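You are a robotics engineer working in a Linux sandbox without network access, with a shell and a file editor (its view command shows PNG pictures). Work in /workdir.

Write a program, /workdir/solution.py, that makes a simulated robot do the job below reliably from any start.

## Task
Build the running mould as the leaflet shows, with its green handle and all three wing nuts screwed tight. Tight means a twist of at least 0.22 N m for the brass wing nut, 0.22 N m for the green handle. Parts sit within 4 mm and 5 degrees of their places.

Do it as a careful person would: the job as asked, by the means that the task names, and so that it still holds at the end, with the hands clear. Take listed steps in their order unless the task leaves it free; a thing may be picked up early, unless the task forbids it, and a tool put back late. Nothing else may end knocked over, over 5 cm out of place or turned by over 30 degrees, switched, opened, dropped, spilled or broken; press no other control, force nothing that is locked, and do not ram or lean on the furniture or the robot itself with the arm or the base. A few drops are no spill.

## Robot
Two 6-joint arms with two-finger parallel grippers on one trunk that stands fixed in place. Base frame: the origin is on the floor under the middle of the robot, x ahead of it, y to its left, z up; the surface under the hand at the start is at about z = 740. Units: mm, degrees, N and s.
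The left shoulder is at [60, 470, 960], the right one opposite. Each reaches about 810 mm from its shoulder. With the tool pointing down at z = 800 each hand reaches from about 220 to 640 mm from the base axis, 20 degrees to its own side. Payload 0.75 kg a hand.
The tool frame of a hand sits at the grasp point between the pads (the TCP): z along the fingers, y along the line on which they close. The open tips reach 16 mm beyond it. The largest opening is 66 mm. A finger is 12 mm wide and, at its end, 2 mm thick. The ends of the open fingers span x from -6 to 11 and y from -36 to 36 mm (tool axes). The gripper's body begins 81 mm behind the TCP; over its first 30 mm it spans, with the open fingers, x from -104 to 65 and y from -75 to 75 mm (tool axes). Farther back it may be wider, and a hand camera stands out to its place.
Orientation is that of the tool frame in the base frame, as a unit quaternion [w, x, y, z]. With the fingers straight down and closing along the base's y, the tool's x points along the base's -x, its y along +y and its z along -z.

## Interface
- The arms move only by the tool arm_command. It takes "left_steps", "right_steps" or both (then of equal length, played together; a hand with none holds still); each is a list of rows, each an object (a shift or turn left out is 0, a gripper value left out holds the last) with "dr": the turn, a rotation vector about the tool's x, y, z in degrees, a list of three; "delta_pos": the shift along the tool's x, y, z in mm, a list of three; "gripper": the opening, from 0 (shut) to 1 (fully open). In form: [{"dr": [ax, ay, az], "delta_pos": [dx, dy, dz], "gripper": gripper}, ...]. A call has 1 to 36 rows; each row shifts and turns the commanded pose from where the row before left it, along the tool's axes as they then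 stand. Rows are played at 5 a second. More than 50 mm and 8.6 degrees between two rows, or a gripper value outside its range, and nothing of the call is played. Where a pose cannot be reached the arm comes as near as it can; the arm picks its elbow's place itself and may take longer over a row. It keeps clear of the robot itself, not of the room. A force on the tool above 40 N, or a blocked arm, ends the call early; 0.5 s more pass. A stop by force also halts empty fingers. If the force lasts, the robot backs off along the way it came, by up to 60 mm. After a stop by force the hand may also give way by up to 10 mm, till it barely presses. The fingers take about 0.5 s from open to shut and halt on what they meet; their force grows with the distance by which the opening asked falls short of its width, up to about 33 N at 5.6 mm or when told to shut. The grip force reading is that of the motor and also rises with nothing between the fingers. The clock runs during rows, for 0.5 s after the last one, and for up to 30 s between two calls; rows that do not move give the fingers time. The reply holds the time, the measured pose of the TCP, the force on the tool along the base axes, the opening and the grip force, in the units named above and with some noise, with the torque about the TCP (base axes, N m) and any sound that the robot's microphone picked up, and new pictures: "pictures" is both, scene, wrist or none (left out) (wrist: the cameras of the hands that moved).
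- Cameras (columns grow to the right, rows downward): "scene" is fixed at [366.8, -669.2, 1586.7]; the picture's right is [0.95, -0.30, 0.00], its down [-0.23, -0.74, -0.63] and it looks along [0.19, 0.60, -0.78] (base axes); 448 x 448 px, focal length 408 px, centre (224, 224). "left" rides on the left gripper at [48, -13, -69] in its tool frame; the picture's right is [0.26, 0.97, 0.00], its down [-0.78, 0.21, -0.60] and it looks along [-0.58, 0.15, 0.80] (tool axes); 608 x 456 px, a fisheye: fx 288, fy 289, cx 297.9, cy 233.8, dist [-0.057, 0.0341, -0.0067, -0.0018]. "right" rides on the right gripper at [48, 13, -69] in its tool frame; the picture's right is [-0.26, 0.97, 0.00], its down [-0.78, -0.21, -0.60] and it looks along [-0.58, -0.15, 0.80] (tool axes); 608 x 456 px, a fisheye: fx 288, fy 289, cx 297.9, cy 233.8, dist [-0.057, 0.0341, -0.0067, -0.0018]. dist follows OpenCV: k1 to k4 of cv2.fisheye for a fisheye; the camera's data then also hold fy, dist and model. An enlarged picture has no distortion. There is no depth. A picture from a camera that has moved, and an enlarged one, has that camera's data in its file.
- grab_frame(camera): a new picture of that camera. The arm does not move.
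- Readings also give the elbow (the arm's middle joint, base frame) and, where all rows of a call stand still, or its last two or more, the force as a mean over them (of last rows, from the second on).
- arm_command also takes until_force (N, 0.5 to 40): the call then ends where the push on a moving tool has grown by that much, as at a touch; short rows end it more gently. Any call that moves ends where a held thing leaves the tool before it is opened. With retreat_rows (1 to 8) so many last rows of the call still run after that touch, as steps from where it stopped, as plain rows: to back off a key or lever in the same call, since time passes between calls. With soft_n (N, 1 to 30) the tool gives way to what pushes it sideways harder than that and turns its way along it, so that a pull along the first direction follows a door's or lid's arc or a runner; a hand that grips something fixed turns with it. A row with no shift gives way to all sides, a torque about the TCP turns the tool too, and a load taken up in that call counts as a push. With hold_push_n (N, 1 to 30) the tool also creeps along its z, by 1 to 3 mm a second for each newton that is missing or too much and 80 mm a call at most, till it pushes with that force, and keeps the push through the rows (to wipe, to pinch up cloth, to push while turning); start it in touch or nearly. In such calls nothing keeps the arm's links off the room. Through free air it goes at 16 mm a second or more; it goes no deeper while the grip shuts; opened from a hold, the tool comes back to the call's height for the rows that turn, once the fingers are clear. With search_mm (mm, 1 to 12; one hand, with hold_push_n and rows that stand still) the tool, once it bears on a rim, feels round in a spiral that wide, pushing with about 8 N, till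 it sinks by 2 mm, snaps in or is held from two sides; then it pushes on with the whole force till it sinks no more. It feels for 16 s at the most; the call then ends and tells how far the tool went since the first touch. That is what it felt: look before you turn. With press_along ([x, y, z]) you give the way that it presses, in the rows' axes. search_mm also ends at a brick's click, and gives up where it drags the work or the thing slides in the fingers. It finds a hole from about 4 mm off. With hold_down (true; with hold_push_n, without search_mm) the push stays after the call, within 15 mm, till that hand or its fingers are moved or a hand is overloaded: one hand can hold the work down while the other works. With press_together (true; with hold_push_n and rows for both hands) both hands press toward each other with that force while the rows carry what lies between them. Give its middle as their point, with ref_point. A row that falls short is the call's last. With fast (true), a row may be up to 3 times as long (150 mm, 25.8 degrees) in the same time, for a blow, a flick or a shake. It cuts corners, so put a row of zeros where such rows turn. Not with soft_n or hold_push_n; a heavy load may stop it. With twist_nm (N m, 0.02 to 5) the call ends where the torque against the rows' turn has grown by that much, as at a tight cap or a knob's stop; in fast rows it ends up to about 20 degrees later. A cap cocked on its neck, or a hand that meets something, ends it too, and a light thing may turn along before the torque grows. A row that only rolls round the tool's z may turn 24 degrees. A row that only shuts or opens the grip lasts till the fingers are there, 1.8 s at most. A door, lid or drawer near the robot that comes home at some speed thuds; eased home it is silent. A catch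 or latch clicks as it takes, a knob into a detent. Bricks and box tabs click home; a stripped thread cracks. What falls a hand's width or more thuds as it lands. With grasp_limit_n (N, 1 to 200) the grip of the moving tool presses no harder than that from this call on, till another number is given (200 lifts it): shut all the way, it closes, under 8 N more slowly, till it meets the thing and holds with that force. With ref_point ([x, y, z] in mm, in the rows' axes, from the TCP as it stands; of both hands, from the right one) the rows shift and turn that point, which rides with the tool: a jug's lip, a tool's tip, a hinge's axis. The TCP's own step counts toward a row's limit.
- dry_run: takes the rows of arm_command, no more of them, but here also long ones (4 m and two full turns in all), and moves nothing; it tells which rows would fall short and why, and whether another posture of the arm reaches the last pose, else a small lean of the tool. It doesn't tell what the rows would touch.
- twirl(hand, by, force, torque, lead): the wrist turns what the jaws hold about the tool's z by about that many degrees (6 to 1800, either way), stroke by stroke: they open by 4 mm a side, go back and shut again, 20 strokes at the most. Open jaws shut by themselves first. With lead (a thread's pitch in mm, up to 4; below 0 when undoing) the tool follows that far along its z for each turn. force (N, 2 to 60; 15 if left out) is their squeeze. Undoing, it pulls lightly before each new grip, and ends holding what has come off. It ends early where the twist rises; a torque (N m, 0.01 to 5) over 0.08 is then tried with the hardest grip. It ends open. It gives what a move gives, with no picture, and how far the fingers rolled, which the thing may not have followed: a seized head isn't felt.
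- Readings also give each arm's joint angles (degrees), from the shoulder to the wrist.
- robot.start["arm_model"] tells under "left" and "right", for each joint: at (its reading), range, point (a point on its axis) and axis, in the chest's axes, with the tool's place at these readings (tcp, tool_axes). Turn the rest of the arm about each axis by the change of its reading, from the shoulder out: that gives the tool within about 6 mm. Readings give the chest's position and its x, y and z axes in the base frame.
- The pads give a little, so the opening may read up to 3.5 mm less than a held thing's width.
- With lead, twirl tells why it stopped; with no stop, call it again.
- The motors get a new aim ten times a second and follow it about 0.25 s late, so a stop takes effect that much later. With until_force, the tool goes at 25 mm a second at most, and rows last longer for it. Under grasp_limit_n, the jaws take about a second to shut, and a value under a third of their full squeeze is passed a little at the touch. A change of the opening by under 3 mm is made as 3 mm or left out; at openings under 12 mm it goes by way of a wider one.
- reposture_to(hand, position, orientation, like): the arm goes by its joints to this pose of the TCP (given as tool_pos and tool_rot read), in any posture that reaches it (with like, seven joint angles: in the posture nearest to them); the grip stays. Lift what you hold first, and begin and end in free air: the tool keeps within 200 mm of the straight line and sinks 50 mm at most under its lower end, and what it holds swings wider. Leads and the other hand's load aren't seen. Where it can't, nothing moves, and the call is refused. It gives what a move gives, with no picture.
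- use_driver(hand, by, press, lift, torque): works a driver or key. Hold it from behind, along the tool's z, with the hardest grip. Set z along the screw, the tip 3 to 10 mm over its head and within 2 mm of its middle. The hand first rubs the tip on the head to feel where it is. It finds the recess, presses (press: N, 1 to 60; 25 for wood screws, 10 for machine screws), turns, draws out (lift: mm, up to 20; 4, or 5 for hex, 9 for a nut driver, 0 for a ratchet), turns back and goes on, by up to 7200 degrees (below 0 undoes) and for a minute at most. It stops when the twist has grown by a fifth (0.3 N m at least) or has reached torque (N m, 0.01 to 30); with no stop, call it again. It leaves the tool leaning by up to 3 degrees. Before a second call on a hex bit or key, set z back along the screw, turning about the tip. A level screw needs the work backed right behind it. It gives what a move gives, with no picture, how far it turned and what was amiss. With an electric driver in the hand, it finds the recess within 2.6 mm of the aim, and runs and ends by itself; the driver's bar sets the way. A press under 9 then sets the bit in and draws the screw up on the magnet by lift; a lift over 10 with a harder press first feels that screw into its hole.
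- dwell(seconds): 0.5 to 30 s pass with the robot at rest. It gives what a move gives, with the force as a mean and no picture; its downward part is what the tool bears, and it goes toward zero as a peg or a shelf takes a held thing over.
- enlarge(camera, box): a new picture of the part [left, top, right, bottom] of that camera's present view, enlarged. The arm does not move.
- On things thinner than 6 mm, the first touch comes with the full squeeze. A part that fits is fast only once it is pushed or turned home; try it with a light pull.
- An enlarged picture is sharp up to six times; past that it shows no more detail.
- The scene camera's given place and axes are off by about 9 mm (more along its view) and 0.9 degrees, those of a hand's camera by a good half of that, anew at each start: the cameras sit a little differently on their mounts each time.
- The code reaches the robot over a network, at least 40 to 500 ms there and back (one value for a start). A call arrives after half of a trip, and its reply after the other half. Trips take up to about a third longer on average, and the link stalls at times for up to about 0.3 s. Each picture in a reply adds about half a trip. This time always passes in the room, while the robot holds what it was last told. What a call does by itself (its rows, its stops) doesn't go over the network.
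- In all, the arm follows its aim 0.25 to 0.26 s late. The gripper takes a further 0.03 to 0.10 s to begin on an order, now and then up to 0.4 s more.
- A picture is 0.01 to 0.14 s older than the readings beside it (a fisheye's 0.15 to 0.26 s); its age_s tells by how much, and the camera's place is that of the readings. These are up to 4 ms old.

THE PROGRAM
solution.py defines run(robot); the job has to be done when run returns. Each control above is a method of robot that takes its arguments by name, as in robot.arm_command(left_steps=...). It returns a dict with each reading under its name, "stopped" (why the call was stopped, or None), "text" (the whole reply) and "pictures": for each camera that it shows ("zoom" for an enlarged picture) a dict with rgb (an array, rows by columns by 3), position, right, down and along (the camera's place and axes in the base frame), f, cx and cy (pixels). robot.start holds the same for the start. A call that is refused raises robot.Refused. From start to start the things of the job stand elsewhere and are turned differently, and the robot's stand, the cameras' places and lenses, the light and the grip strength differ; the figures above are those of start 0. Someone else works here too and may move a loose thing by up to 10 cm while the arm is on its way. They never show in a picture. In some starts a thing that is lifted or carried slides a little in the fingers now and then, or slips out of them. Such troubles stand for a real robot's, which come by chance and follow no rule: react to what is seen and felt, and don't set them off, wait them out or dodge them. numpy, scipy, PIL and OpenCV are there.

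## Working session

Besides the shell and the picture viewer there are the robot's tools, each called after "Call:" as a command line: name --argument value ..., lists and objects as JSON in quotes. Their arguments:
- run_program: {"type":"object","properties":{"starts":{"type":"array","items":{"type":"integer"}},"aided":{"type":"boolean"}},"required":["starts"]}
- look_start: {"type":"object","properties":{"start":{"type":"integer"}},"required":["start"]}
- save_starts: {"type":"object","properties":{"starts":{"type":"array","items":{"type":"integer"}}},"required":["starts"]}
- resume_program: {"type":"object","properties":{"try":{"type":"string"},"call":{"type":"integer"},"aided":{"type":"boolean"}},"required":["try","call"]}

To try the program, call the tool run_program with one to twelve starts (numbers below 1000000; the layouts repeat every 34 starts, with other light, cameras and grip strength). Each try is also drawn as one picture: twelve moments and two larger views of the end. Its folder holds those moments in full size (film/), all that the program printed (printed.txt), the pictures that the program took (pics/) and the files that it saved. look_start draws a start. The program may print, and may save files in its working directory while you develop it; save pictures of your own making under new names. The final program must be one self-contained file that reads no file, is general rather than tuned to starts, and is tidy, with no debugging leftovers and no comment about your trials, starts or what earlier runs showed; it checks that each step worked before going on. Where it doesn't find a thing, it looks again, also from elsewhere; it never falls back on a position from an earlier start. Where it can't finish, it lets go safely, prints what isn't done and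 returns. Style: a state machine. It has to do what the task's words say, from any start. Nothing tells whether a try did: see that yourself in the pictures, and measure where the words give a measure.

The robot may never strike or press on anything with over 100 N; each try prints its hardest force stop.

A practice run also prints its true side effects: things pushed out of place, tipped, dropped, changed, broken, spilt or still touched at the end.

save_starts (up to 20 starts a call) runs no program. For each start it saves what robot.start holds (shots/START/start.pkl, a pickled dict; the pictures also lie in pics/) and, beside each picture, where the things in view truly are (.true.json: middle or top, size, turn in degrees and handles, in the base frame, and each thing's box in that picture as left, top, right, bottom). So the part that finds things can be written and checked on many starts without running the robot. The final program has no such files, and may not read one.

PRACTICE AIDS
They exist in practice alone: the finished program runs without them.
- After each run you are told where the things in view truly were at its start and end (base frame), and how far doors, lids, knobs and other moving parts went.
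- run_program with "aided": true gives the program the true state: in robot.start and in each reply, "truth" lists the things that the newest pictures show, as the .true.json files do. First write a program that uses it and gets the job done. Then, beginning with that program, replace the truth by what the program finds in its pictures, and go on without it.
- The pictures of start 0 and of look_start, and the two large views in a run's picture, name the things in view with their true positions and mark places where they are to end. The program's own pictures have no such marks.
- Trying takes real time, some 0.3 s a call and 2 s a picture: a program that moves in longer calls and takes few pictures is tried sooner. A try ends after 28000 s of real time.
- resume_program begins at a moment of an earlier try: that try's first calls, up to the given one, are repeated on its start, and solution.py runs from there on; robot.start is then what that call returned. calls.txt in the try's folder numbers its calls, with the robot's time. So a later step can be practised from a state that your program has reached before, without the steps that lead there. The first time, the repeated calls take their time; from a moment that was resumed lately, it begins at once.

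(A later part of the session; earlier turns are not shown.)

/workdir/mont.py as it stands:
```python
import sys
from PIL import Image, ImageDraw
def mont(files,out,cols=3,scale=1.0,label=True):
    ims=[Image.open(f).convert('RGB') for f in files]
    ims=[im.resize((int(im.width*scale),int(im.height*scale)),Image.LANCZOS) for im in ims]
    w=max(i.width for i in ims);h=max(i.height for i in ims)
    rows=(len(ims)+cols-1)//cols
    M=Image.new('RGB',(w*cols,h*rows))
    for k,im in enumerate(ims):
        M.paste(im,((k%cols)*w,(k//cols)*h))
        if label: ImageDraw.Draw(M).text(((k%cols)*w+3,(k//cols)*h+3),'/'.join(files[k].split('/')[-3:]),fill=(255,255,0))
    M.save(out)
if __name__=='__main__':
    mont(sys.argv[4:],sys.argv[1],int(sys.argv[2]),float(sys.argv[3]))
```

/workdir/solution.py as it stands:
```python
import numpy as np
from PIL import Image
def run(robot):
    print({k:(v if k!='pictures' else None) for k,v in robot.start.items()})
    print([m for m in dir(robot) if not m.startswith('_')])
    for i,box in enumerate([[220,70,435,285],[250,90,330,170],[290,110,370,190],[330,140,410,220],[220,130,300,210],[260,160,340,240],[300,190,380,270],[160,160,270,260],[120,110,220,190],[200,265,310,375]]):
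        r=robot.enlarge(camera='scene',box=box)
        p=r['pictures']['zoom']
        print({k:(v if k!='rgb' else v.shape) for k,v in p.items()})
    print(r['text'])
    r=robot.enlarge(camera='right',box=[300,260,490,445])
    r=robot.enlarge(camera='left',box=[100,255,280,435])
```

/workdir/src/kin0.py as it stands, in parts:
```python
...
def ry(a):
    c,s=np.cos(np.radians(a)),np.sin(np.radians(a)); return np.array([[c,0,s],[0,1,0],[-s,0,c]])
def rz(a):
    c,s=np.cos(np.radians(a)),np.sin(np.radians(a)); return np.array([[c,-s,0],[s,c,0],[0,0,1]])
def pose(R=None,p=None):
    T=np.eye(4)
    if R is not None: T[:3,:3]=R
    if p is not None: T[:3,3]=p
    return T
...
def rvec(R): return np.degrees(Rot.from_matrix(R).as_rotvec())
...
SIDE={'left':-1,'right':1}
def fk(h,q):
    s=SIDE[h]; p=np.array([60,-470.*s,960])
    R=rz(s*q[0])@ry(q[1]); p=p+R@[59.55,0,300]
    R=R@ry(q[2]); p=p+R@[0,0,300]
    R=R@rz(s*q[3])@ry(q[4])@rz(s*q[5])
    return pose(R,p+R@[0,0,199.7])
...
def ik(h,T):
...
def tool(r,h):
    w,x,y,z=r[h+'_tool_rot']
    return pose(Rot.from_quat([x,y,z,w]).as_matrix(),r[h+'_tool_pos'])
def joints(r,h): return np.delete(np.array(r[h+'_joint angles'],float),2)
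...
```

```bash
cd /workdir; cat > src/dev0.py <<'EOF'
import pickle, cv2
class Log:
    def __init__(s,robot): s.r=robot; s.n=0; s.all=[]; s.Refused=robot.Refused; s.start=robot.start; s.add('start',{},robot.start)
    def add(s,name,kw,r):
        d={k:v for k,v in r.items() if k!='pictures'}
        d['pictures']={c:{k:(v if k!='rgb' else cv2.imencode('.png',v)[1]) for k,v in p.items()} for c,p in (r.get('pictures') or {}).items()}
        with open('log.pkl','ab') as f: pickle.dump((s.n,name,kw,d),f)
        s.n+=1
    def __getattr__(s,name):
        def f(**kw):
            r=getattr(s.r,name)(**kw); s.add(name,kw,r); return r
        return f
def quat(R):
    x,y,z,w=Rot.from_matrix(R).as_quat(); return [float(w),float(x),float(y),float(z)]
def repost(robot,h,T,qnow):
    sols=ik(h,T)
    if not sols: print('no ik',h,T[:3,3]); return None
    q=min(sols,key=lambda q:np.abs(q-qnow).sum())
    try:
        return robot.reposture_to(hand=h,position=[float(v) for v in T[:3,3]],orientation=quat(T[:3,:3]),like=[float(v) for v in np.insert(q,2,0)])
    except robot.Refused as e: print('refused',e); return None
DOWN=np.diag([-1.,1,-1])
def fish(p,P):
    c=(np.atleast_2d(P)-p['position'])@np.array([p['right'],p['down'],p['along']]).T
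    r=np.hypot(c[:,0],c[:,1]); t=np.arctan2(r,c[:,2]); k=p['dist']
    d=t*(1+k[0]*t**2+k[1]*t**4+k[2]*t**6+k[3]*t**8)/np.maximum(r,1e-9)
    return np.c_[p['f']*d*c[:,0]+p['cx'],p['fy']*d*c[:,1]+p['cy']]
EOF
cat > src/e2.py <<'EOF'
def run(robot):
    np.set_printoptions(precision=2,suppress=True,linewidth=160)
    robot=Log(robot); r=robot.start
    q={h:joints(r,h) for h in SIDE}
    def view(h,P,d,yaw,tilt,size):
        R=rz(yaw)@ry(-tilt)@DOWN
        cam=np.array([48,13*SIDE[h],-69.]); dirn=np.array([-0.25,-0.1*SIDE[h],1.]); dirn/=np.linalg.norm(dirn)
        T=pose(R,np.array(P)-R@(cam+dirn*d))
        r=repost(robot,h,T,q[h])
        if r is None: return
        q[h]=joints(r,h); D=tool(r,h)
        print(robot.n,h,'t',r['t'],'err',D[:3,3]-T[:3,3],rvec(D[:3,:3]@R.T),r['stopped'],r[h+'_force'])
        p=robot.grab_frame(camera=h)['pictures'][h]
        u=fish(p,np.array(P,float))[0]; s=size/d*288/2
        robot.enlarge(camera=h,box=[int(max(u[0]-s,0)),int(max(u[1]-s,0)),int(min(u[0]+s,607)),int(min(u[1]+s,455))])
    for yaw,tilt in [(0,0),(-60,20),(-120,30),(-170,25)]:
        view('left',[481,213,790],270,yaw,tilt,300)
    for yaw,tilt in [(0,0),(-70,20),(90,30),(170,25),(0,35)]:
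        view('left',[455,308,790],270,yaw,tilt,260)
    repost(robot,'left',pose(DOWN,[330,400,1000]),q['left'])
    for yaw,tilt in [(0,30),(60,30),(30,45)]:
        view('right',[542,8,790],300,yaw,tilt,330)
    for yaw,tilt in [(0,10),(60,30)]:
        view('right',[621,-153,757],220,yaw,tilt,90)
    for yaw,tilt in [(0,-10),(0,30),(90,30),(-90,30),(170,30)]:
        view('right',[365,-423,748],170,yaw,tilt,80)
    for yaw,tilt in [(0,-10),(90,30)]:
        view('right',[476,-281,746],220,yaw,tilt,270)
    r=robot.arm_command(right_steps=[{'gripper':0.0}]*3,pictures='both'); print(r['text'])
    r=robot.arm_command(right_steps=[{'gripper':0.5}]*3,pictures='both'); print(r['text'])
EOF
cat src/kin0.py src/dev0.py src/e2.py > solution.py
```

```text
(no output)
```

Call:
run_program --starts '[0]' --aided true

```text
start 0: the program ran to its end; ended at 68 s after 57 calls; force stops 0; side effects: none; picture: runs/004_start0/film.png
truly, at the start (base frame, mm): mould slipper middle [542.0, 8.0, 791.0], turned -57.0 degrees; mould stock middle [481.0, 213.0, 791.0], turned -78.0 degrees; zinc template middle [455.0, 308.0, 789.0], turned -93.0 degrees; red brace middle [476.0, -281.0, 746.0], turned 84.0 degrees; red brace middle [578.0, -306.0, 746.0], turned 95.0 degrees; green handle middle [621.0, -153.0, 757.0], turned 7.0 degrees; brass wing nut middle [362.0, 53.0, 748.0], turned -103.0 degrees; brass wing nut middle [365.0, -423.0, 748.0], turned -66.0 degrees; brass wing nut middle [673.0, -384.0, 748.0], turned -175.0 degrees; template rest middle [456.0, 308.0, 781.0], turned -93.0 degrees
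truly, at the end (base frame, mm): mould slipper middle [542.0, 8.0, 791.0], turned -57.0 degrees; mould stock middle [481.0, 213.0, 791.0], turned -78.0 degrees; zinc template middle [455.0, 308.0, 789.0], turned -93.0 degrees; red brace middle [476.0, -281.0, 746.0], turned 84.0 degrees; red brace middle [578.0, -306.0, 746.0], turned 95.0 degrees; green handle middle [621.0, -153.0, 757.0], turned 7.0 degrees; brass wing nut middle [362.0, 53.0, 748.0], turned -103.0 degrees; brass wing nut middle [365.0, -423.0, 748.0], turned -66.0 degrees; brass wing nut middle [673.0, -384.0, 748.0], turned -175.0 degrees; template rest middle [456.0, 308.0, 781.0], turned -93.0 degrees
 [ -2.13   0.39 -19.51] [-1.65  1.72 -0.31] None [7.0, 5.3, -0.6]
30 right t 31.1 err [  1.28  -3.17 -15.98] [-1.87  0.92 -0.44] None [3.6, 5.4, -1.4]
no ik right [ 591.06 -144.76  897.37]
33 right t 34.8 err [ -5.69  -0.88 -10.96] [-0.63  1.11  0.29] None [-7.1, -1.7, -0.7]
36 right t 39.6 err [-4.18  0.48 -8.6 ] [-0.45  1.48  0.15] None [4.6, 0.5, -2.2]
39 right t 42.8 err [-1.35 -2.32 -3.69] [-0.38  0.57 -0.34] None [3.7, 1.2, -0.6]
42 right t 45.9 err [-4.48  2.55 -2.99] [ 0.33  0.73 -0.22] None [-2.6, 1.5, 1.4]
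45 right t 49.9 err [-3.72 -3.45 -3.59] [-0.23  0.94  0.08] None [-2.8, -2.4, 1.0]
48 right t 55.6 err [-4.82  1.08 -4.39] [-0.28  0.86  0.24] None [-4.1, 0.3, 1.0]
51 right t 59.7 err [-3.78 -4.04 -8.94] [-0.44  1.25  0.27] None [-3.4, -3.0, 0.0]
54 right t 63.1 err [ -3.76   0.44 -12.06] [-0.49  2.03 -0.04] None [5.8, 1.1, -2.3]
t: 65.6
left_tool_pos: [328.0, 399.9, 994.6]
left_tool_rot: [-0.01, 0.0, 1.0, 0.004]
left_force: [-0.1, -0.7, 0.7]
left_mean force: [0.2, -0.44, 0.0]
left_wrist_torque: [0.01, -0.01, 0.02]
left_width: 65.9
left_grip_force: 0.0
left_joint angles: [14.7, -13.2, 0.0, 117.0, -0.1, 77.5, 14.7]
left_elbow: [50.1, 473.0, 1265.9]
right_tool_pos: [463.9, -356.3, 856.0]
right_tool_rot: [0.17, -0.681, 0.685, 0.192]
right_force: [4.8, -0.2, -2.7]
right_mean force: [4.78, 0.68, -1.98]
right_wrist_torque: [-0.04, -0.05, -0.06]
right_width: 0.0
right_grip_force: 25.7
right_joint angles: [2.1, 23.1, 0.0, 104.6, 35.5, 58.6, -108.2]
right_elbow: [231.9, -464.0, 1212.8]
right joints allow a turn about the tool's z of: [280.0, -60.0]
chest position: [-0.0, 0.1, 960.1]
chest axes: [[1.0, 0.0, 0.0], [0.0, 1.0, 0.0], [0.0, 0.0, 1.0]]
t: 67.8
left_tool_pos: [328.0, 399.9, 994.6]
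left_tool_rot: [-0.01, 0.0, 1.0, 0.004]
left_force: [0.7, 0.0, -0.7]
left_mean force: [0.5, -0.31, -0.27]
left_wrist_torque: [0.05, 0.03, 0.02]
left_width: 65.9
left_grip_force: 0.0
left_joint angles: [14.7, -13.2, 0.0, 116.9, -0.1, 77.4, 14.7]
left_elbow: [50.1, 473.0, 1265.9]
right_tool_pos: [463.4, -356.1, 855.9]
right_tool_rot: [0.169, -0.682, 0.685, 0.194]
right_force: [-1.6, -0.4, 0.4]
right_mean force: [-1.5, 0.08, -0.22]
right_wrist_torque: [0.0, -0.07, -0.05]
right_width: 33.1
right_grip_force: 0.0
right_joint angles: [2.1, 23.1, 0.0, 104.6, 35.5, 58.7, -108.2]
right_elbow: [231.9, -464.0, 1212.8]
right joints allow a turn about the tool's z of: [280.0, -60.0]
chest position: [-0.0, 0.1, 960.1]
chest axes: [[1.0, 0.0, 0.0], [0.0, 1.0, 0.0], [0.0, 0.0, 1.0]]
```

```bash
cd /workdir; cat runs/002_start0/printed.txt; ls runs/002_start0 runs/002_start0/pics/*.png | head -20
```

```text
cat: runs/002_start0/printed.txt: No such file or directory
ls: cannot access 'runs/002_start0': No such file or directory
ls: cannot access 'runs/002_start0/pics/*.png': No such file or directory
```

```bash
cd /workdir; ls runs; head -22 runs/004_start0/printed.txt; ls runs/004_start0; python3 mont.py tmp/a.png 4 0.8 $(ls runs/004_start0/pics/*_left.png | sed -n 2,9p) $(ls runs/004_start0/pics/*_right.png | tail -4); python3 mont.py tmp/b.png 3 1 $(ls runs/004_start0/pics/*_zoom.png | head -9)
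```

```text
001_start0
004_start0
2 left t 1.3 err [ 0.78  1.37 -5.21] [0.46 0.8  0.57] None [0.6, -1.5, 2.6]
5 left t 4.0 err [ -1.52  -1.63 -11.18] [0.83 1.73 0.03] None [6.1, -2.8, 0.3]
8 left t 6.7 err [-3.95  0.27 -9.44] [0.58 1.21 0.47] None [-7.8, 0.6, -1.5]
no ik left [573.85 242.65 956.49]
11 left t 10.2 err [  0.28   1.57 -11.81] [ 0.46  1.6  -0.23] None [7.0, -3.1, 0.2]
14 left t 13.2 err [-1.17 -1.41 -8.78] [ 0.37  1.62 -0.01] None [4.6, -1.1, 0.3]
17 left t 17.5 err [-1.67  3.43 -8.94] [ 0.51  1.46 -0.45] None [-7.8, 7.2, -0.6]
no ik left [552.39 304.1  956.49]
20 left t 21.0 err [-0.17  1.77 -5.29] [0.55 0.81 0.53] None [2.7, -3.7, -0.8]
24 right t 25.2 err [ -2.01  -3.27 -12.21] [-1.62  1.4   0.28] None [-4.3, -10.2, -1.9]
27 right t 28.1 err [ -2.13   0.39 -19.51] [-1.65  1.72 -0.31] None [7.0, 5.3, -0.6]
30 right t 31.1 err [  1.28  -3.17 -15.98] [-1.87  0.92 -0.44] None [3.6, 5.4, -1.4]
no ik right [ 591.06 -144.76  897.37]
33 right t 34.8 err [ -5.69  -0.88 -10.96] [-0.63  1.11  0.29] None [-7.1, -1.7, -0.7]
36 right t 39.6 err [-4.18  0.48 -8.6 ] [-0.45  1.48  0.15] None [4.6, 0.5, -2.2]
39 right t 42.8 err [-1.35 -2.32 -3.69] [-0.38  0.57 -0.34] None [3.7, 1.2, -0.6]
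42 right t 45.9 err [-4.48  2.55 -2.99] [ 0.33  0.73 -0.22] None [-2.6, 1.5, 1.4]
45 right t 49.9 err [-3.72 -3.45 -3.59] [-0.23  0.94  0.08] None [-2.8, -2.4, 1.0]
48 right t 55.6 err [-4.82  1.08 -4.39] [-0.28  0.86  0.24] None [-4.1, 0.3, 1.0]
51 right t 59.7 err [-3.78 -4.04 -8.94] [-0.44  1.25  0.27] None [-3.4, -3.0, 0.0]
54 right t 63.1 err [ -3.76   0.44 -12.06] [-0.49  2.03 -0.04] None [5.8, 1.1, -2.3]
t: 65.6
calls.txt
film
film.png
log.pkl
pics
printed.txt
solution.py
```

View /workdir/tmp/a.png

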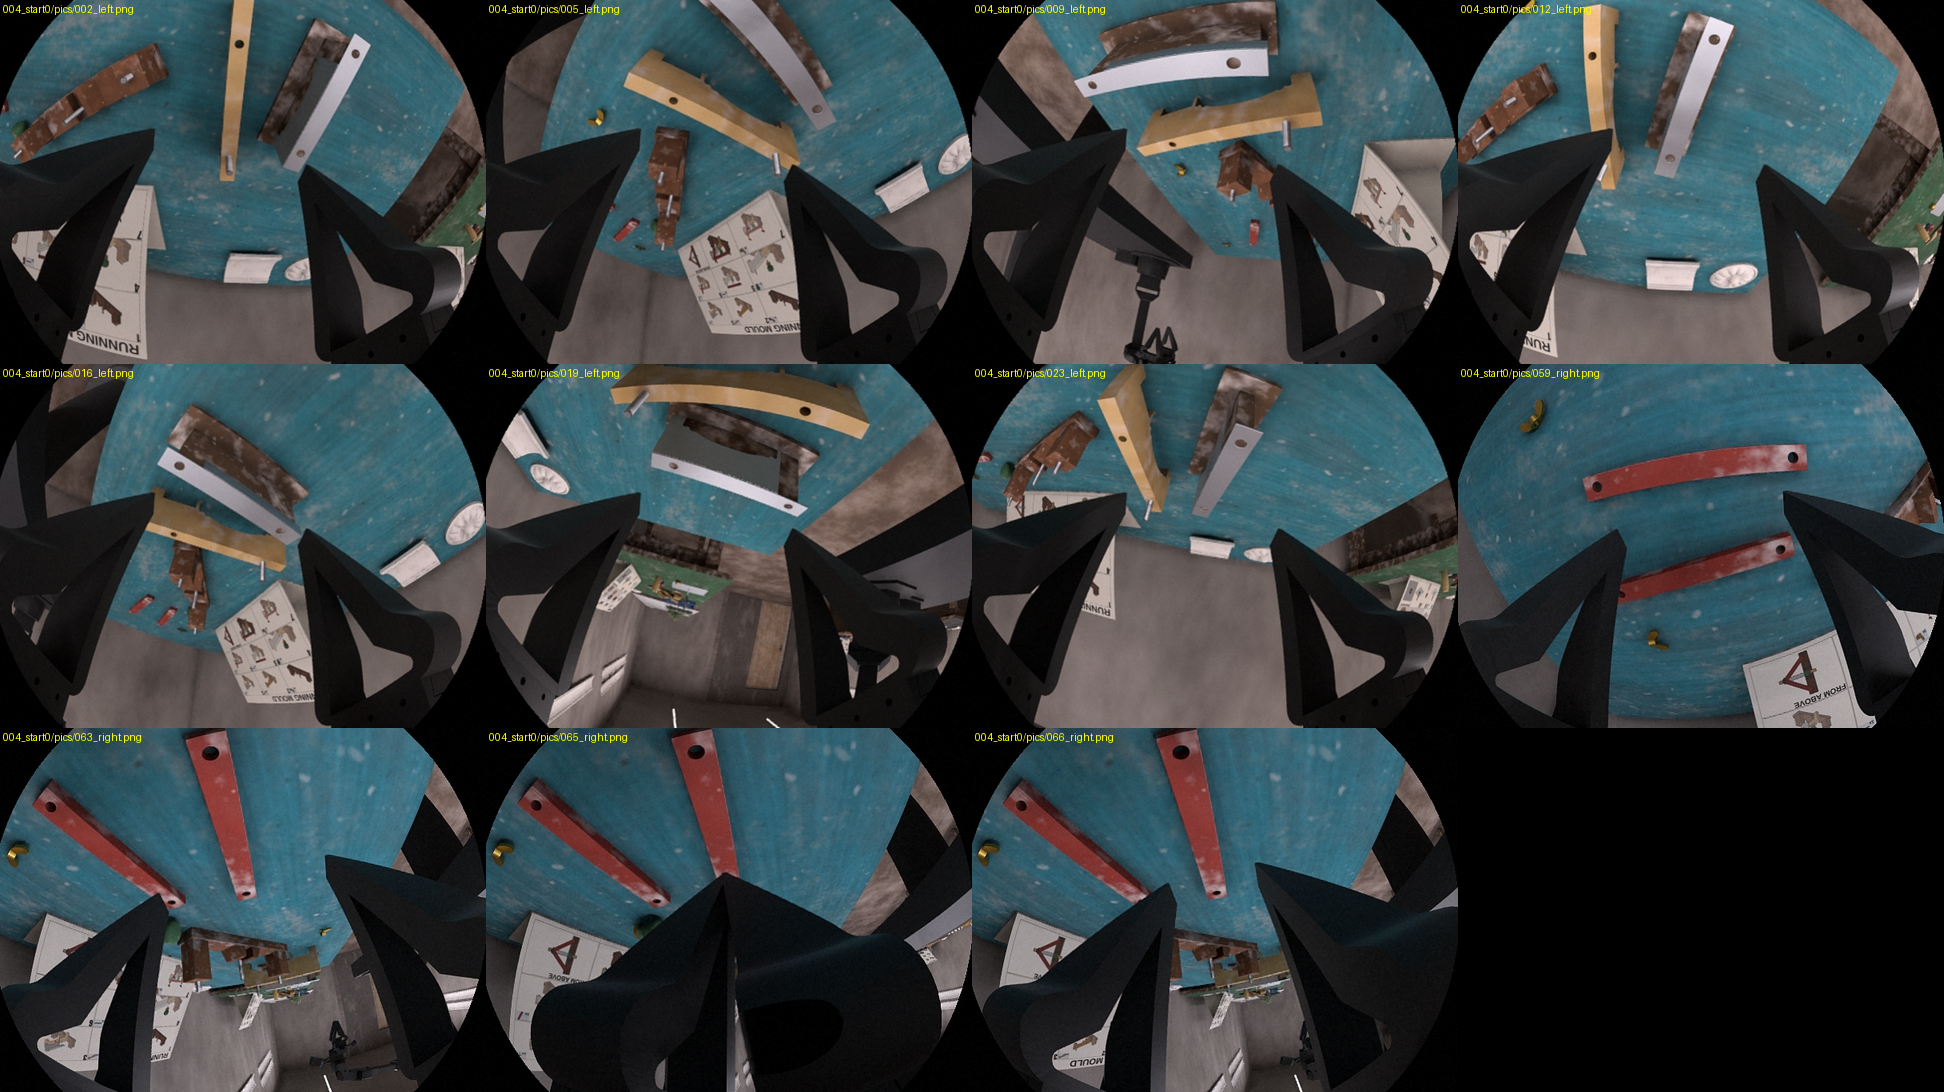

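View /workdir/tmp/b.png

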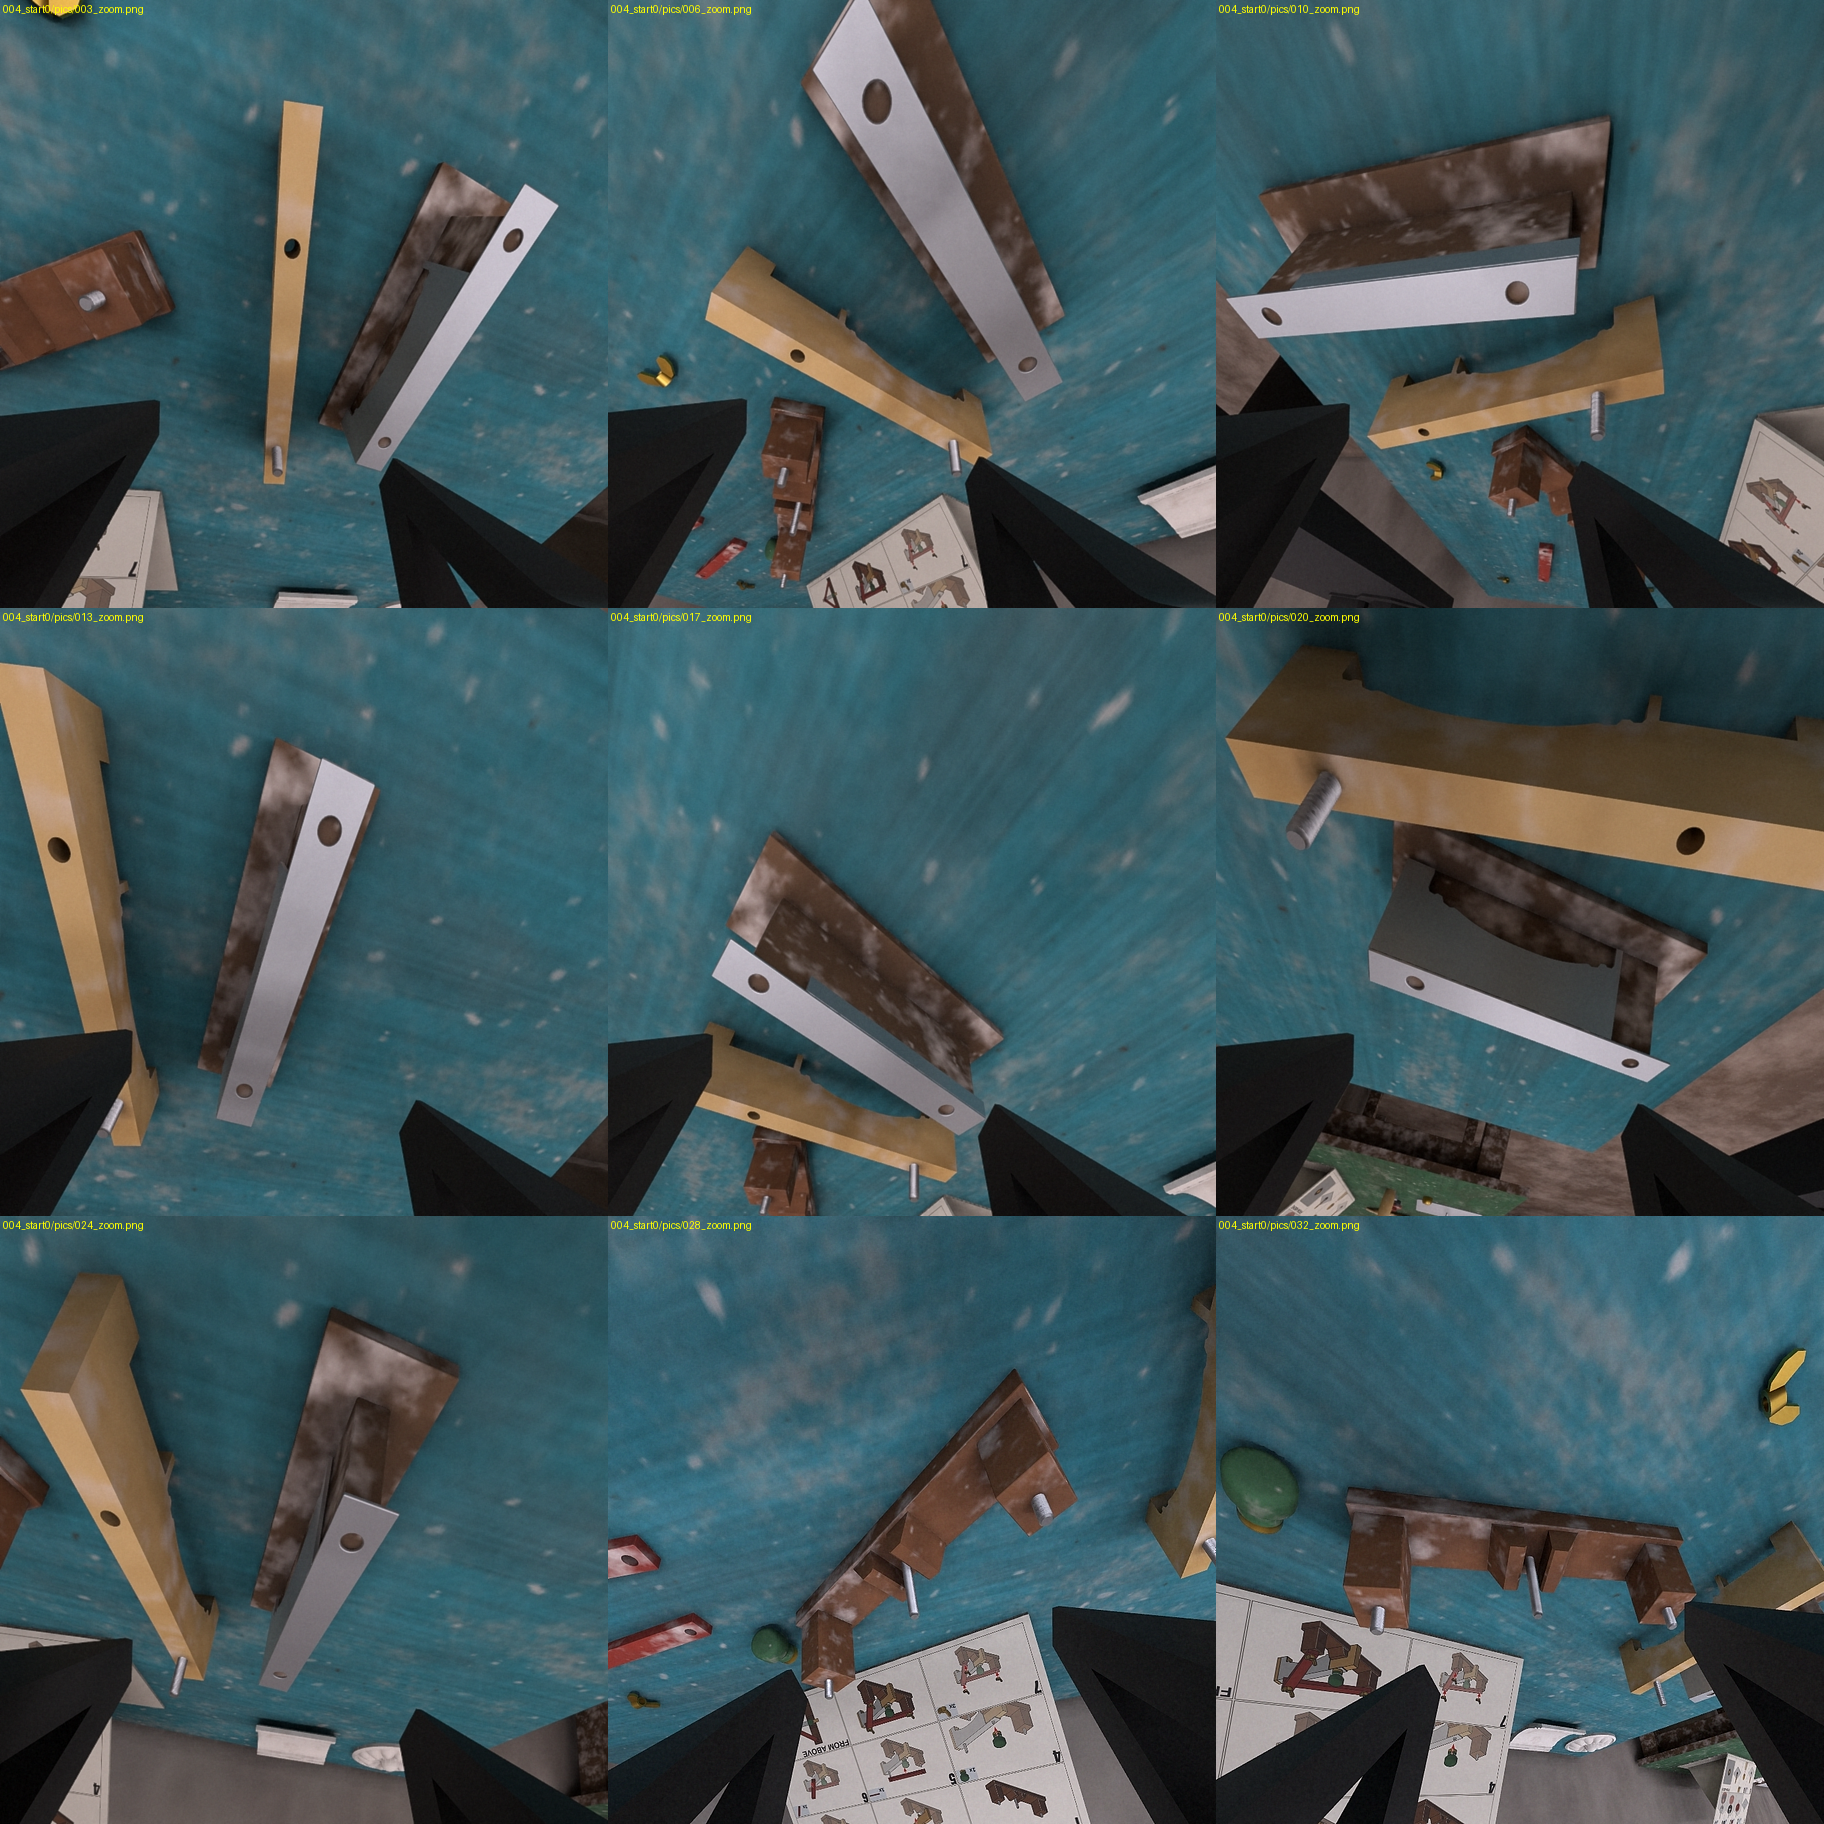

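```bash
cd /workdir; python3 mont.py tmp/b.png 4 0.75 $(ls runs/004_start0/pics/*_zoom.png | tail -9); for f in runs/004_start0/pics/0{03,43,44}_*.json; do echo $f; cat $f; echo; done; ls runs/004_start0/pics | grep -c true
```

```text
runs/004_start0/pics/003_zoom.json
{"position": [417.9, 186.8, 1045.6], "right": [-0.2651, 0.9641, 0.0119], "down": [0.7834, 0.2082, 0.5856], "along": [0.5621, 0.1646, -0.8105], "f": 334.2, "cx": 290.0, "cy": 491.5, "age_s": 0.168}
runs/004_start0/pics/043_zoom.json
{"position": [351.4, -406.4, 909.2], "right": [0.2484, 0.9669, -0.0579], "down": [0.8799, -0.2002, 0.431], "along": [0.4051, -0.158, -0.9005], "f": 1062.0, "cx": 333.0, "cy": 721.7, "age_s": 0.176}
runs/004_start0/pics/044_*.json

0cat: 'runs/004_start0/pics/044_*.json': No such file or directory
```

View /workdir/tmp/b.png

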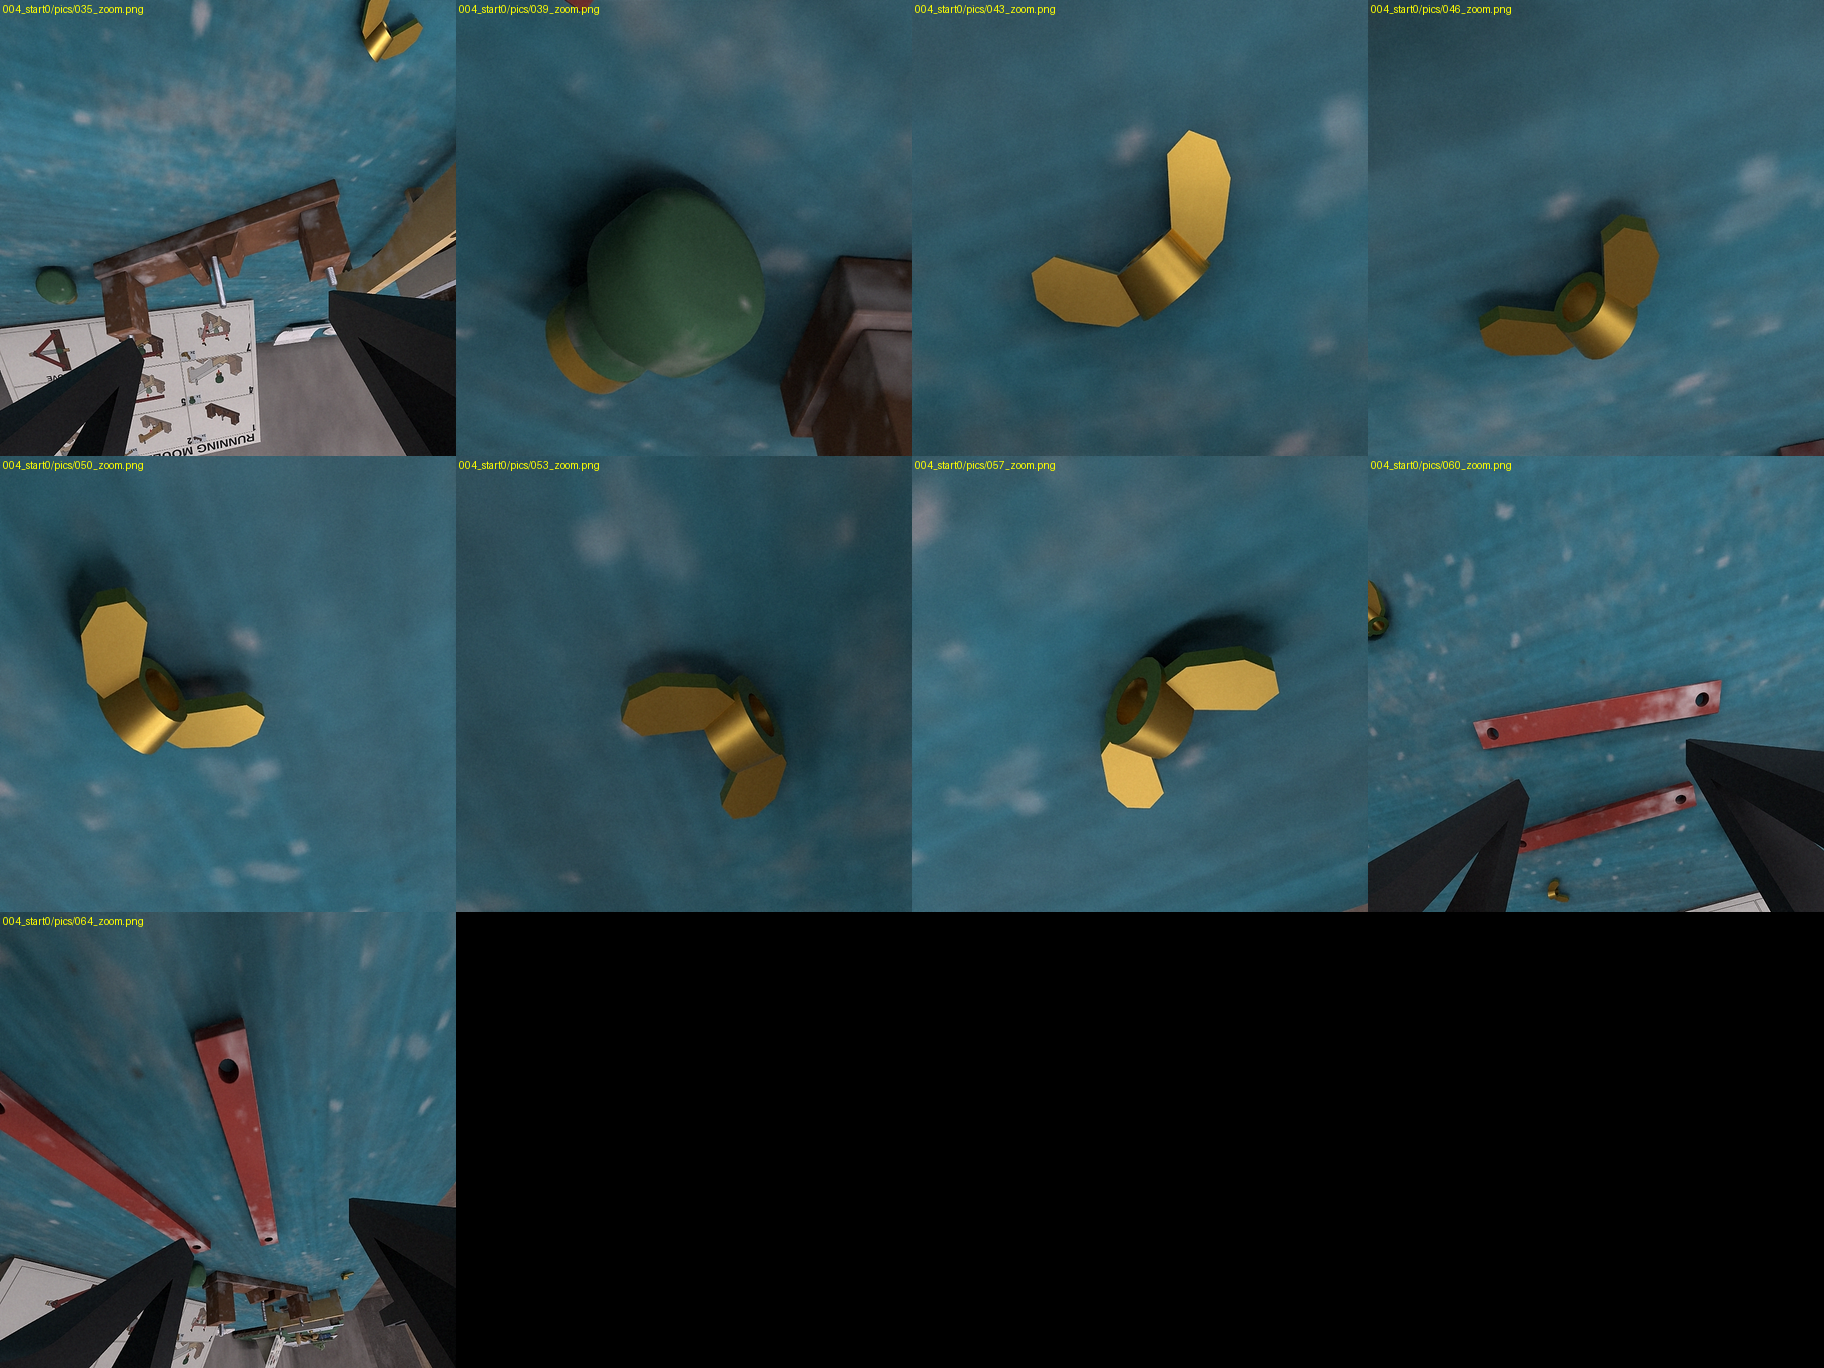

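```bash
cd /workdir; cat > src/e3.py <<'EOF'
def run(robot):
    robot=Log(robot); r=robot.start
    for h in SIDE:
        q=np.array([0,-35,120,0,90,0.]); repost(robot,h,fk(h,q),q)
    r=robot.grab_frame(camera='scene'); p=r['pictures']['scene']
    for t in r['truth']:
        if t['name']=='leaflet': continue
        c=(np.array(t['centre'])-p['position'])@np.array([p['right'],p['down'],p['along']]).T
        u=p['f']*c[:2]/c[2]+224; s=max(38,p['f']*max(t['size'])*0.56/c[2])
        u=np.clip(u,s,447-s)
        robot.enlarge(camera='scene',box=[int(u[0]-s),int(u[1]-s),int(u[0]+s),int(u[1]+s)]); print(robot.n-1,t['name'])
EOF
cat src/kin0.py src/dev0.py src/e3.py > solution.py
```

```text
(no output)
```

Call:
run_program --starts '[3,11,17,20]' --aided true

```text
start 3: the program ran to its end; ended at 6 s after 12 calls; force stops 0; side effects: none; picture: runs/005_start3/film.png
truly, at the start (base frame, mm): mould slipper middle [386.0, 17.0, 791.0], turned 76.0 degrees; mould stock middle [596.0, 116.0, 791.0], turned -118.0 degrees; zinc template middle [625.0, 407.0, 748.0], turned 168.0 degrees; red brace middle [616.0, -127.0, 746.0], turned 118.0 degrees; red brace middle [588.0, -460.0, 746.0], turned 127.0 degrees; green handle middle [434.0, -368.0, 757.0], turned 63.0 degrees; brass wing nut middle [442.0, -301.0, 748.0], turned -173.0 degrees; brass wing nut middle [363.0, -382.0, 748.0], turned -8.0 degrees; brass wing nut middle [461.0, -242.0, 748.0], turned -119.0 degrees; template rest middle [581.0, 295.0, 781.0], turned -104.0 degrees
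truly, at the end (base frame, mm): mould slipper middle [386.0, 17.0, 791.0], turned 76.0 degrees; mould stock middle [596.0, 116.0, 791.0], turned -118.0 degrees; zinc template middle [625.0, 407.0, 748.0], turned 168.0 degrees; red brace middle [616.0, -127.0, 746.0], turned 118.0 degrees; red brace middle [588.0, -460.0, 746.0], turned 127.0 degrees; green handle middle [434.0, -368.0, 757.0], turned 63.0 degrees; brass wing nut middle [442.0, -301.0, 748.0], turned -173.0 degrees; brass wing nut middle [363.0, -382.0, 748.0], turned -8.0 degrees; brass wing nut middle [461.0, -242.0, 748.0], turned -119.0 degrees
4 mould slipper
5 mould stock
6 zinc template
7 red brace
8 red brace
9 green handle
10 brass wing nut
11 brass wing nut
12 brass wing nut

start 11: the program ran to its end; ended at 6 s after 13 calls; force stops 0; side effects: none; picture: runs/005_start11/film.png
truly, at the start (base frame, mm): mould slipper middle [437.0, -50.0, 791.0], turned 62.0 degrees; mould stock middle [478.0, 421.0, 791.0], turned -93.0 degrees; zinc template middle [373.0, 251.0, 744.0], turned -160.0 degrees; red brace middle [539.0, 197.0, 746.0], turned -33.0 degrees; red brace middle [653.0, -207.0, 746.0], turned 13.0 degrees; green handle middle [297.0, -167.0, 757.0], turned 98.0 degrees; brass wing nut middle [294.0, -61.0, 748.0], turned 72.0 degrees; brass wing nut middle [469.0, -289.0, 748.0], turned -2.0 degrees; brass wing nut middle [579.0, -48.0, 748.0], turned 178.0 degrees; leaflet middle [769.0, 169.0, 873.0], turned -97.0 degrees; template rest middle [438.0, 500.0, 781.0], turned -90.0 degrees
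truly, at the end (base frame, mm): mould slipper middle [437.0, -50.0, 791.0], turned 62.0 degrees; mould stock middle [478.0, 421.0, 791.0], turned -93.0 degrees; zinc template middle [373.0, 251.0, 744.0], turned -160.0 degrees; red brace middle [539.0, 197.0, 746.0], turned -33.0 degrees; red brace middle [653.0, -207.0, 746.0], turned 13.0 degrees; green handle middle [297.0, -167.0, 757.0], turned 98.0 degrees; brass wing nut middle [294.0, -61.0, 748.0], turned 72.0 degrees; brass wing nut middle [469.0, -289.0, 748.0], turned -2.0 degrees; brass wing nut middle [579.0, -48.0, 748.0], turned 178.0 degrees; template rest middle [438.0, 500.0, 781.0], turned -90.0 degrees
4 mould slipper
5 mould stock
6 zinc template
7 red brace
8 red brace
9 green handle
10 brass wing nut
11 brass wing nut
12 brass wing nut
13 template rest

start 17: the program ran to its end; ended at 8 s after 13 calls; force stops 0; side effects: none; picture: runs/005_start17/film.png
truly, at the start (base frame, mm): mould slipper middle [437.0, 91.0, 791.0], turned -179.0 degrees; mould stock middle [464.0, 263.0, 791.0], turned -95.0 degrees; zinc template middle [352.0, 389.0, 757.0], turned -8.0 degrees; red brace middle [231.0, -289.0, 746.0], turned 100.0 degrees; red brace middle [509.0, -278.0, 746.0], turned 34.0 degrees; green handle middle [564.0, -419.0, 757.0], turned 63.0 degrees; brass wing nut middle [477.0, -384.0, 748.0], turned 85.0 degrees; brass wing nut middle [369.0, -352.0, 748.0], turned 68.0 degrees; brass wing nut middle [428.0, -114.0, 748.0], turned 76.0 degrees
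truly, at the end (base frame, mm): mould slipper middle [437.0, 91.0, 791.0], turned -179.0 degrees; mould stock middle [464.0, 263.0, 791.0], turned -95.0 degrees; zinc template middle [352.0, 389.0, 757.0], turned -8.0 degrees; red brace middle [231.0, -289.0, 746.0], turned 100.0 degrees; red brace middle [509.0, -278.0, 746.0], turned 34.0 degrees; green handle middle [564.0, -419.0, 757.0], turned 63.0 degrees; brass wing nut middle [477.0, -384.0, 748.0], turned 85.0 degrees; brass wing nut middle [369.0, -352.0, 748.0], turned 68.0 degrees; brass wing nut middle [428.0, -114.0, 748.0], turned 76.0 degrees; template rest middle [484.0, 378.0, 781.0], turned -98.0 degrees
4 mould slipper
5 mould stock
6 zinc template
7 red brace
8 red brace
9 green handle
10 brass wing nut
11 brass wing nut
12 brass wing nut
13 template rest

start 20: the program ran to its end; ended at 8 s after 13 calls; force stops 0; side effects: none; picture: runs/005_start20/film.png
truly, at the start (base frame, mm): mould slipper middle [417.0, 62.0, 791.0], turned -90.0 degrees; mould stock middle [519.0, 322.0, 791.0], turned -86.0 degrees; zinc template middle [509.0, 272.0, 744.0], turned -86.0 degrees; red brace middle [562.0, 92.0, 746.0], turned 68.0 degrees; red brace middle [520.0, -148.0, 746.0], turned 175.0 degrees; green handle middle [311.0, -261.0, 757.0], turned -2.0 degrees; brass wing nut middle [328.0, -360.0, 748.0], turned 7.0 degrees; brass wing nut middle [330.0, -162.0, 748.0], turned 26.0 degrees; brass wing nut middle [453.0, -273.0, 748.0], turned 127.0 degrees; template rest middle [438.0, 450.0, 781.0], turned -90.0 degrees
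truly, at the end (base frame, mm): mould slipper middle [417.0, 62.0, 791.0], turned -90.0 degrees; mould stock middle [519.0, 322.0, 791.0], turned -86.0 degrees; zinc template middle [509.0, 272.0, 744.0], turned -86.0 degrees; red brace middle [562.0, 92.0, 746.0], turned 68.0 degrees; red brace middle [520.0, -148.0, 746.0], turned 175.0 degrees; green handle middle [311.0, -261.0, 757.0], turned -2.0 degrees; brass wing nut middle [328.0, -360.0, 748.0], turned 7.0 degrees; brass wing nut middle [330.0, -162.0, 748.0], turned 26.0 degrees; brass wing nut middle [453.0, -273.0, 748.0], turned 127.0 degrees; template rest middle [438.0, 450.0, 781.0], turned -90.0 degrees
4 mould slipper
5 mould stock
6 zinc template
7 red brace
8 red brace
9 green handle
10 brass wing nut
11 brass wing nut
12 brass wing nut
13 template rest
```

```bash
cd /workdir; ls runs; for d in runs/*_start{3,11,17,20}; do echo $d; cat $d/printed.txt | tr '\n' ';'; echo; done
```

```text
001_start0
004_start0
005_start11
005_start17
005_start20
005_start3
runs/005_start3
4 mould slipper;5 mould stock;6 zinc template;7 red brace;8 red brace;9 green handle;10 brass wing nut;11 brass wing nut;12 brass wing nut;
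runs/005_start11
4 mould slipper;5 mould stock;6 zinc template;7 red brace;8 red brace;9 green handle;10 brass wing nut;11 brass wing nut;12 brass wing nut;13 template rest;
runs/005_start17
4 mould slipper;5 mould stock;6 zinc template;7 red brace;8 red brace;9 green handle;10 brass wing nut;11 brass wing nut;12 brass wing nut;13 template rest;
runs/005_start20
4 mould slipper;5 mould stock;6 zinc template;7 red brace;8 red brace;9 green handle;10 brass wing nut;11 brass wing nut;12 brass wing nut;13 template rest;
```

```bash
cd /workdir; cat > dv.py <<'EOF'
import sys,pickle,glob,cv2,numpy as np
sys.path.insert(0,'/workdir/src')
np.set_printoptions(precision=2,suppress=True,linewidth=170)
def load(run,decode=True):
    out=[]
    with open(f'/workdir/runs/{run}/log.pkl','rb') as f:
        while True:
            try: n,name,kw,d=pickle.load(f)
            except EOFError: break
            if decode:
                for p in d.get('pictures',{}).values(): p['rgb']=cv2.imdecode(p['rgb'],1)
            d['_name']=name; d['_kw']=kw; d['_n']=n; out.append(d)
    return out
def save(path,ims,cols=3,scale=1.0,labels=None):
    ims=[cv2.resize(i,None,fx=scale,fy=scale,interpolation=cv2.INTER_AREA if scale<1 else cv2.INTER_CUBIC) for i in ims]
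    ims=[i if i.ndim==3 else np.dstack([i]*3) for i in ims]
    h=max(i.shape[0] for i in ims); w=max(i.shape[1] for i in ims); rows=-(-len(ims)//cols)
    M=np.zeros((h*rows,w*min(cols,len(ims)),3),np.uint8)
    for k,i in enumerate(ims):
        y,x=k//cols*h,k%cols*w; M[y:y+i.shape[0],x:x+i.shape[1]]=i
        if labels: cv2.putText(M,str(labels[k]),(x+3,y+14),0,0.45,(255,255,0),1)
    cv2.imwrite(path,M[...,::-1])
def bright(im,g=0.7): return (255*(im/255.)**g).astype(np.uint8)
EOF
python3 - <<'EOF'
from dv import *
ims=[];lab=[]
for s,ks in [(3,[4,5,6,7]),(11,[4,5,6,9]),(17,[4,5,6,9])]:
    L=load(f'005_start{s}')
    for k in ks: ims.append(bright(L[k]['pictures']['zoom']['rgb'])); lab.append((s,k))
save('tmp/a.png',ims,4,1,lab)
EOF
```

```text
(no output)
```

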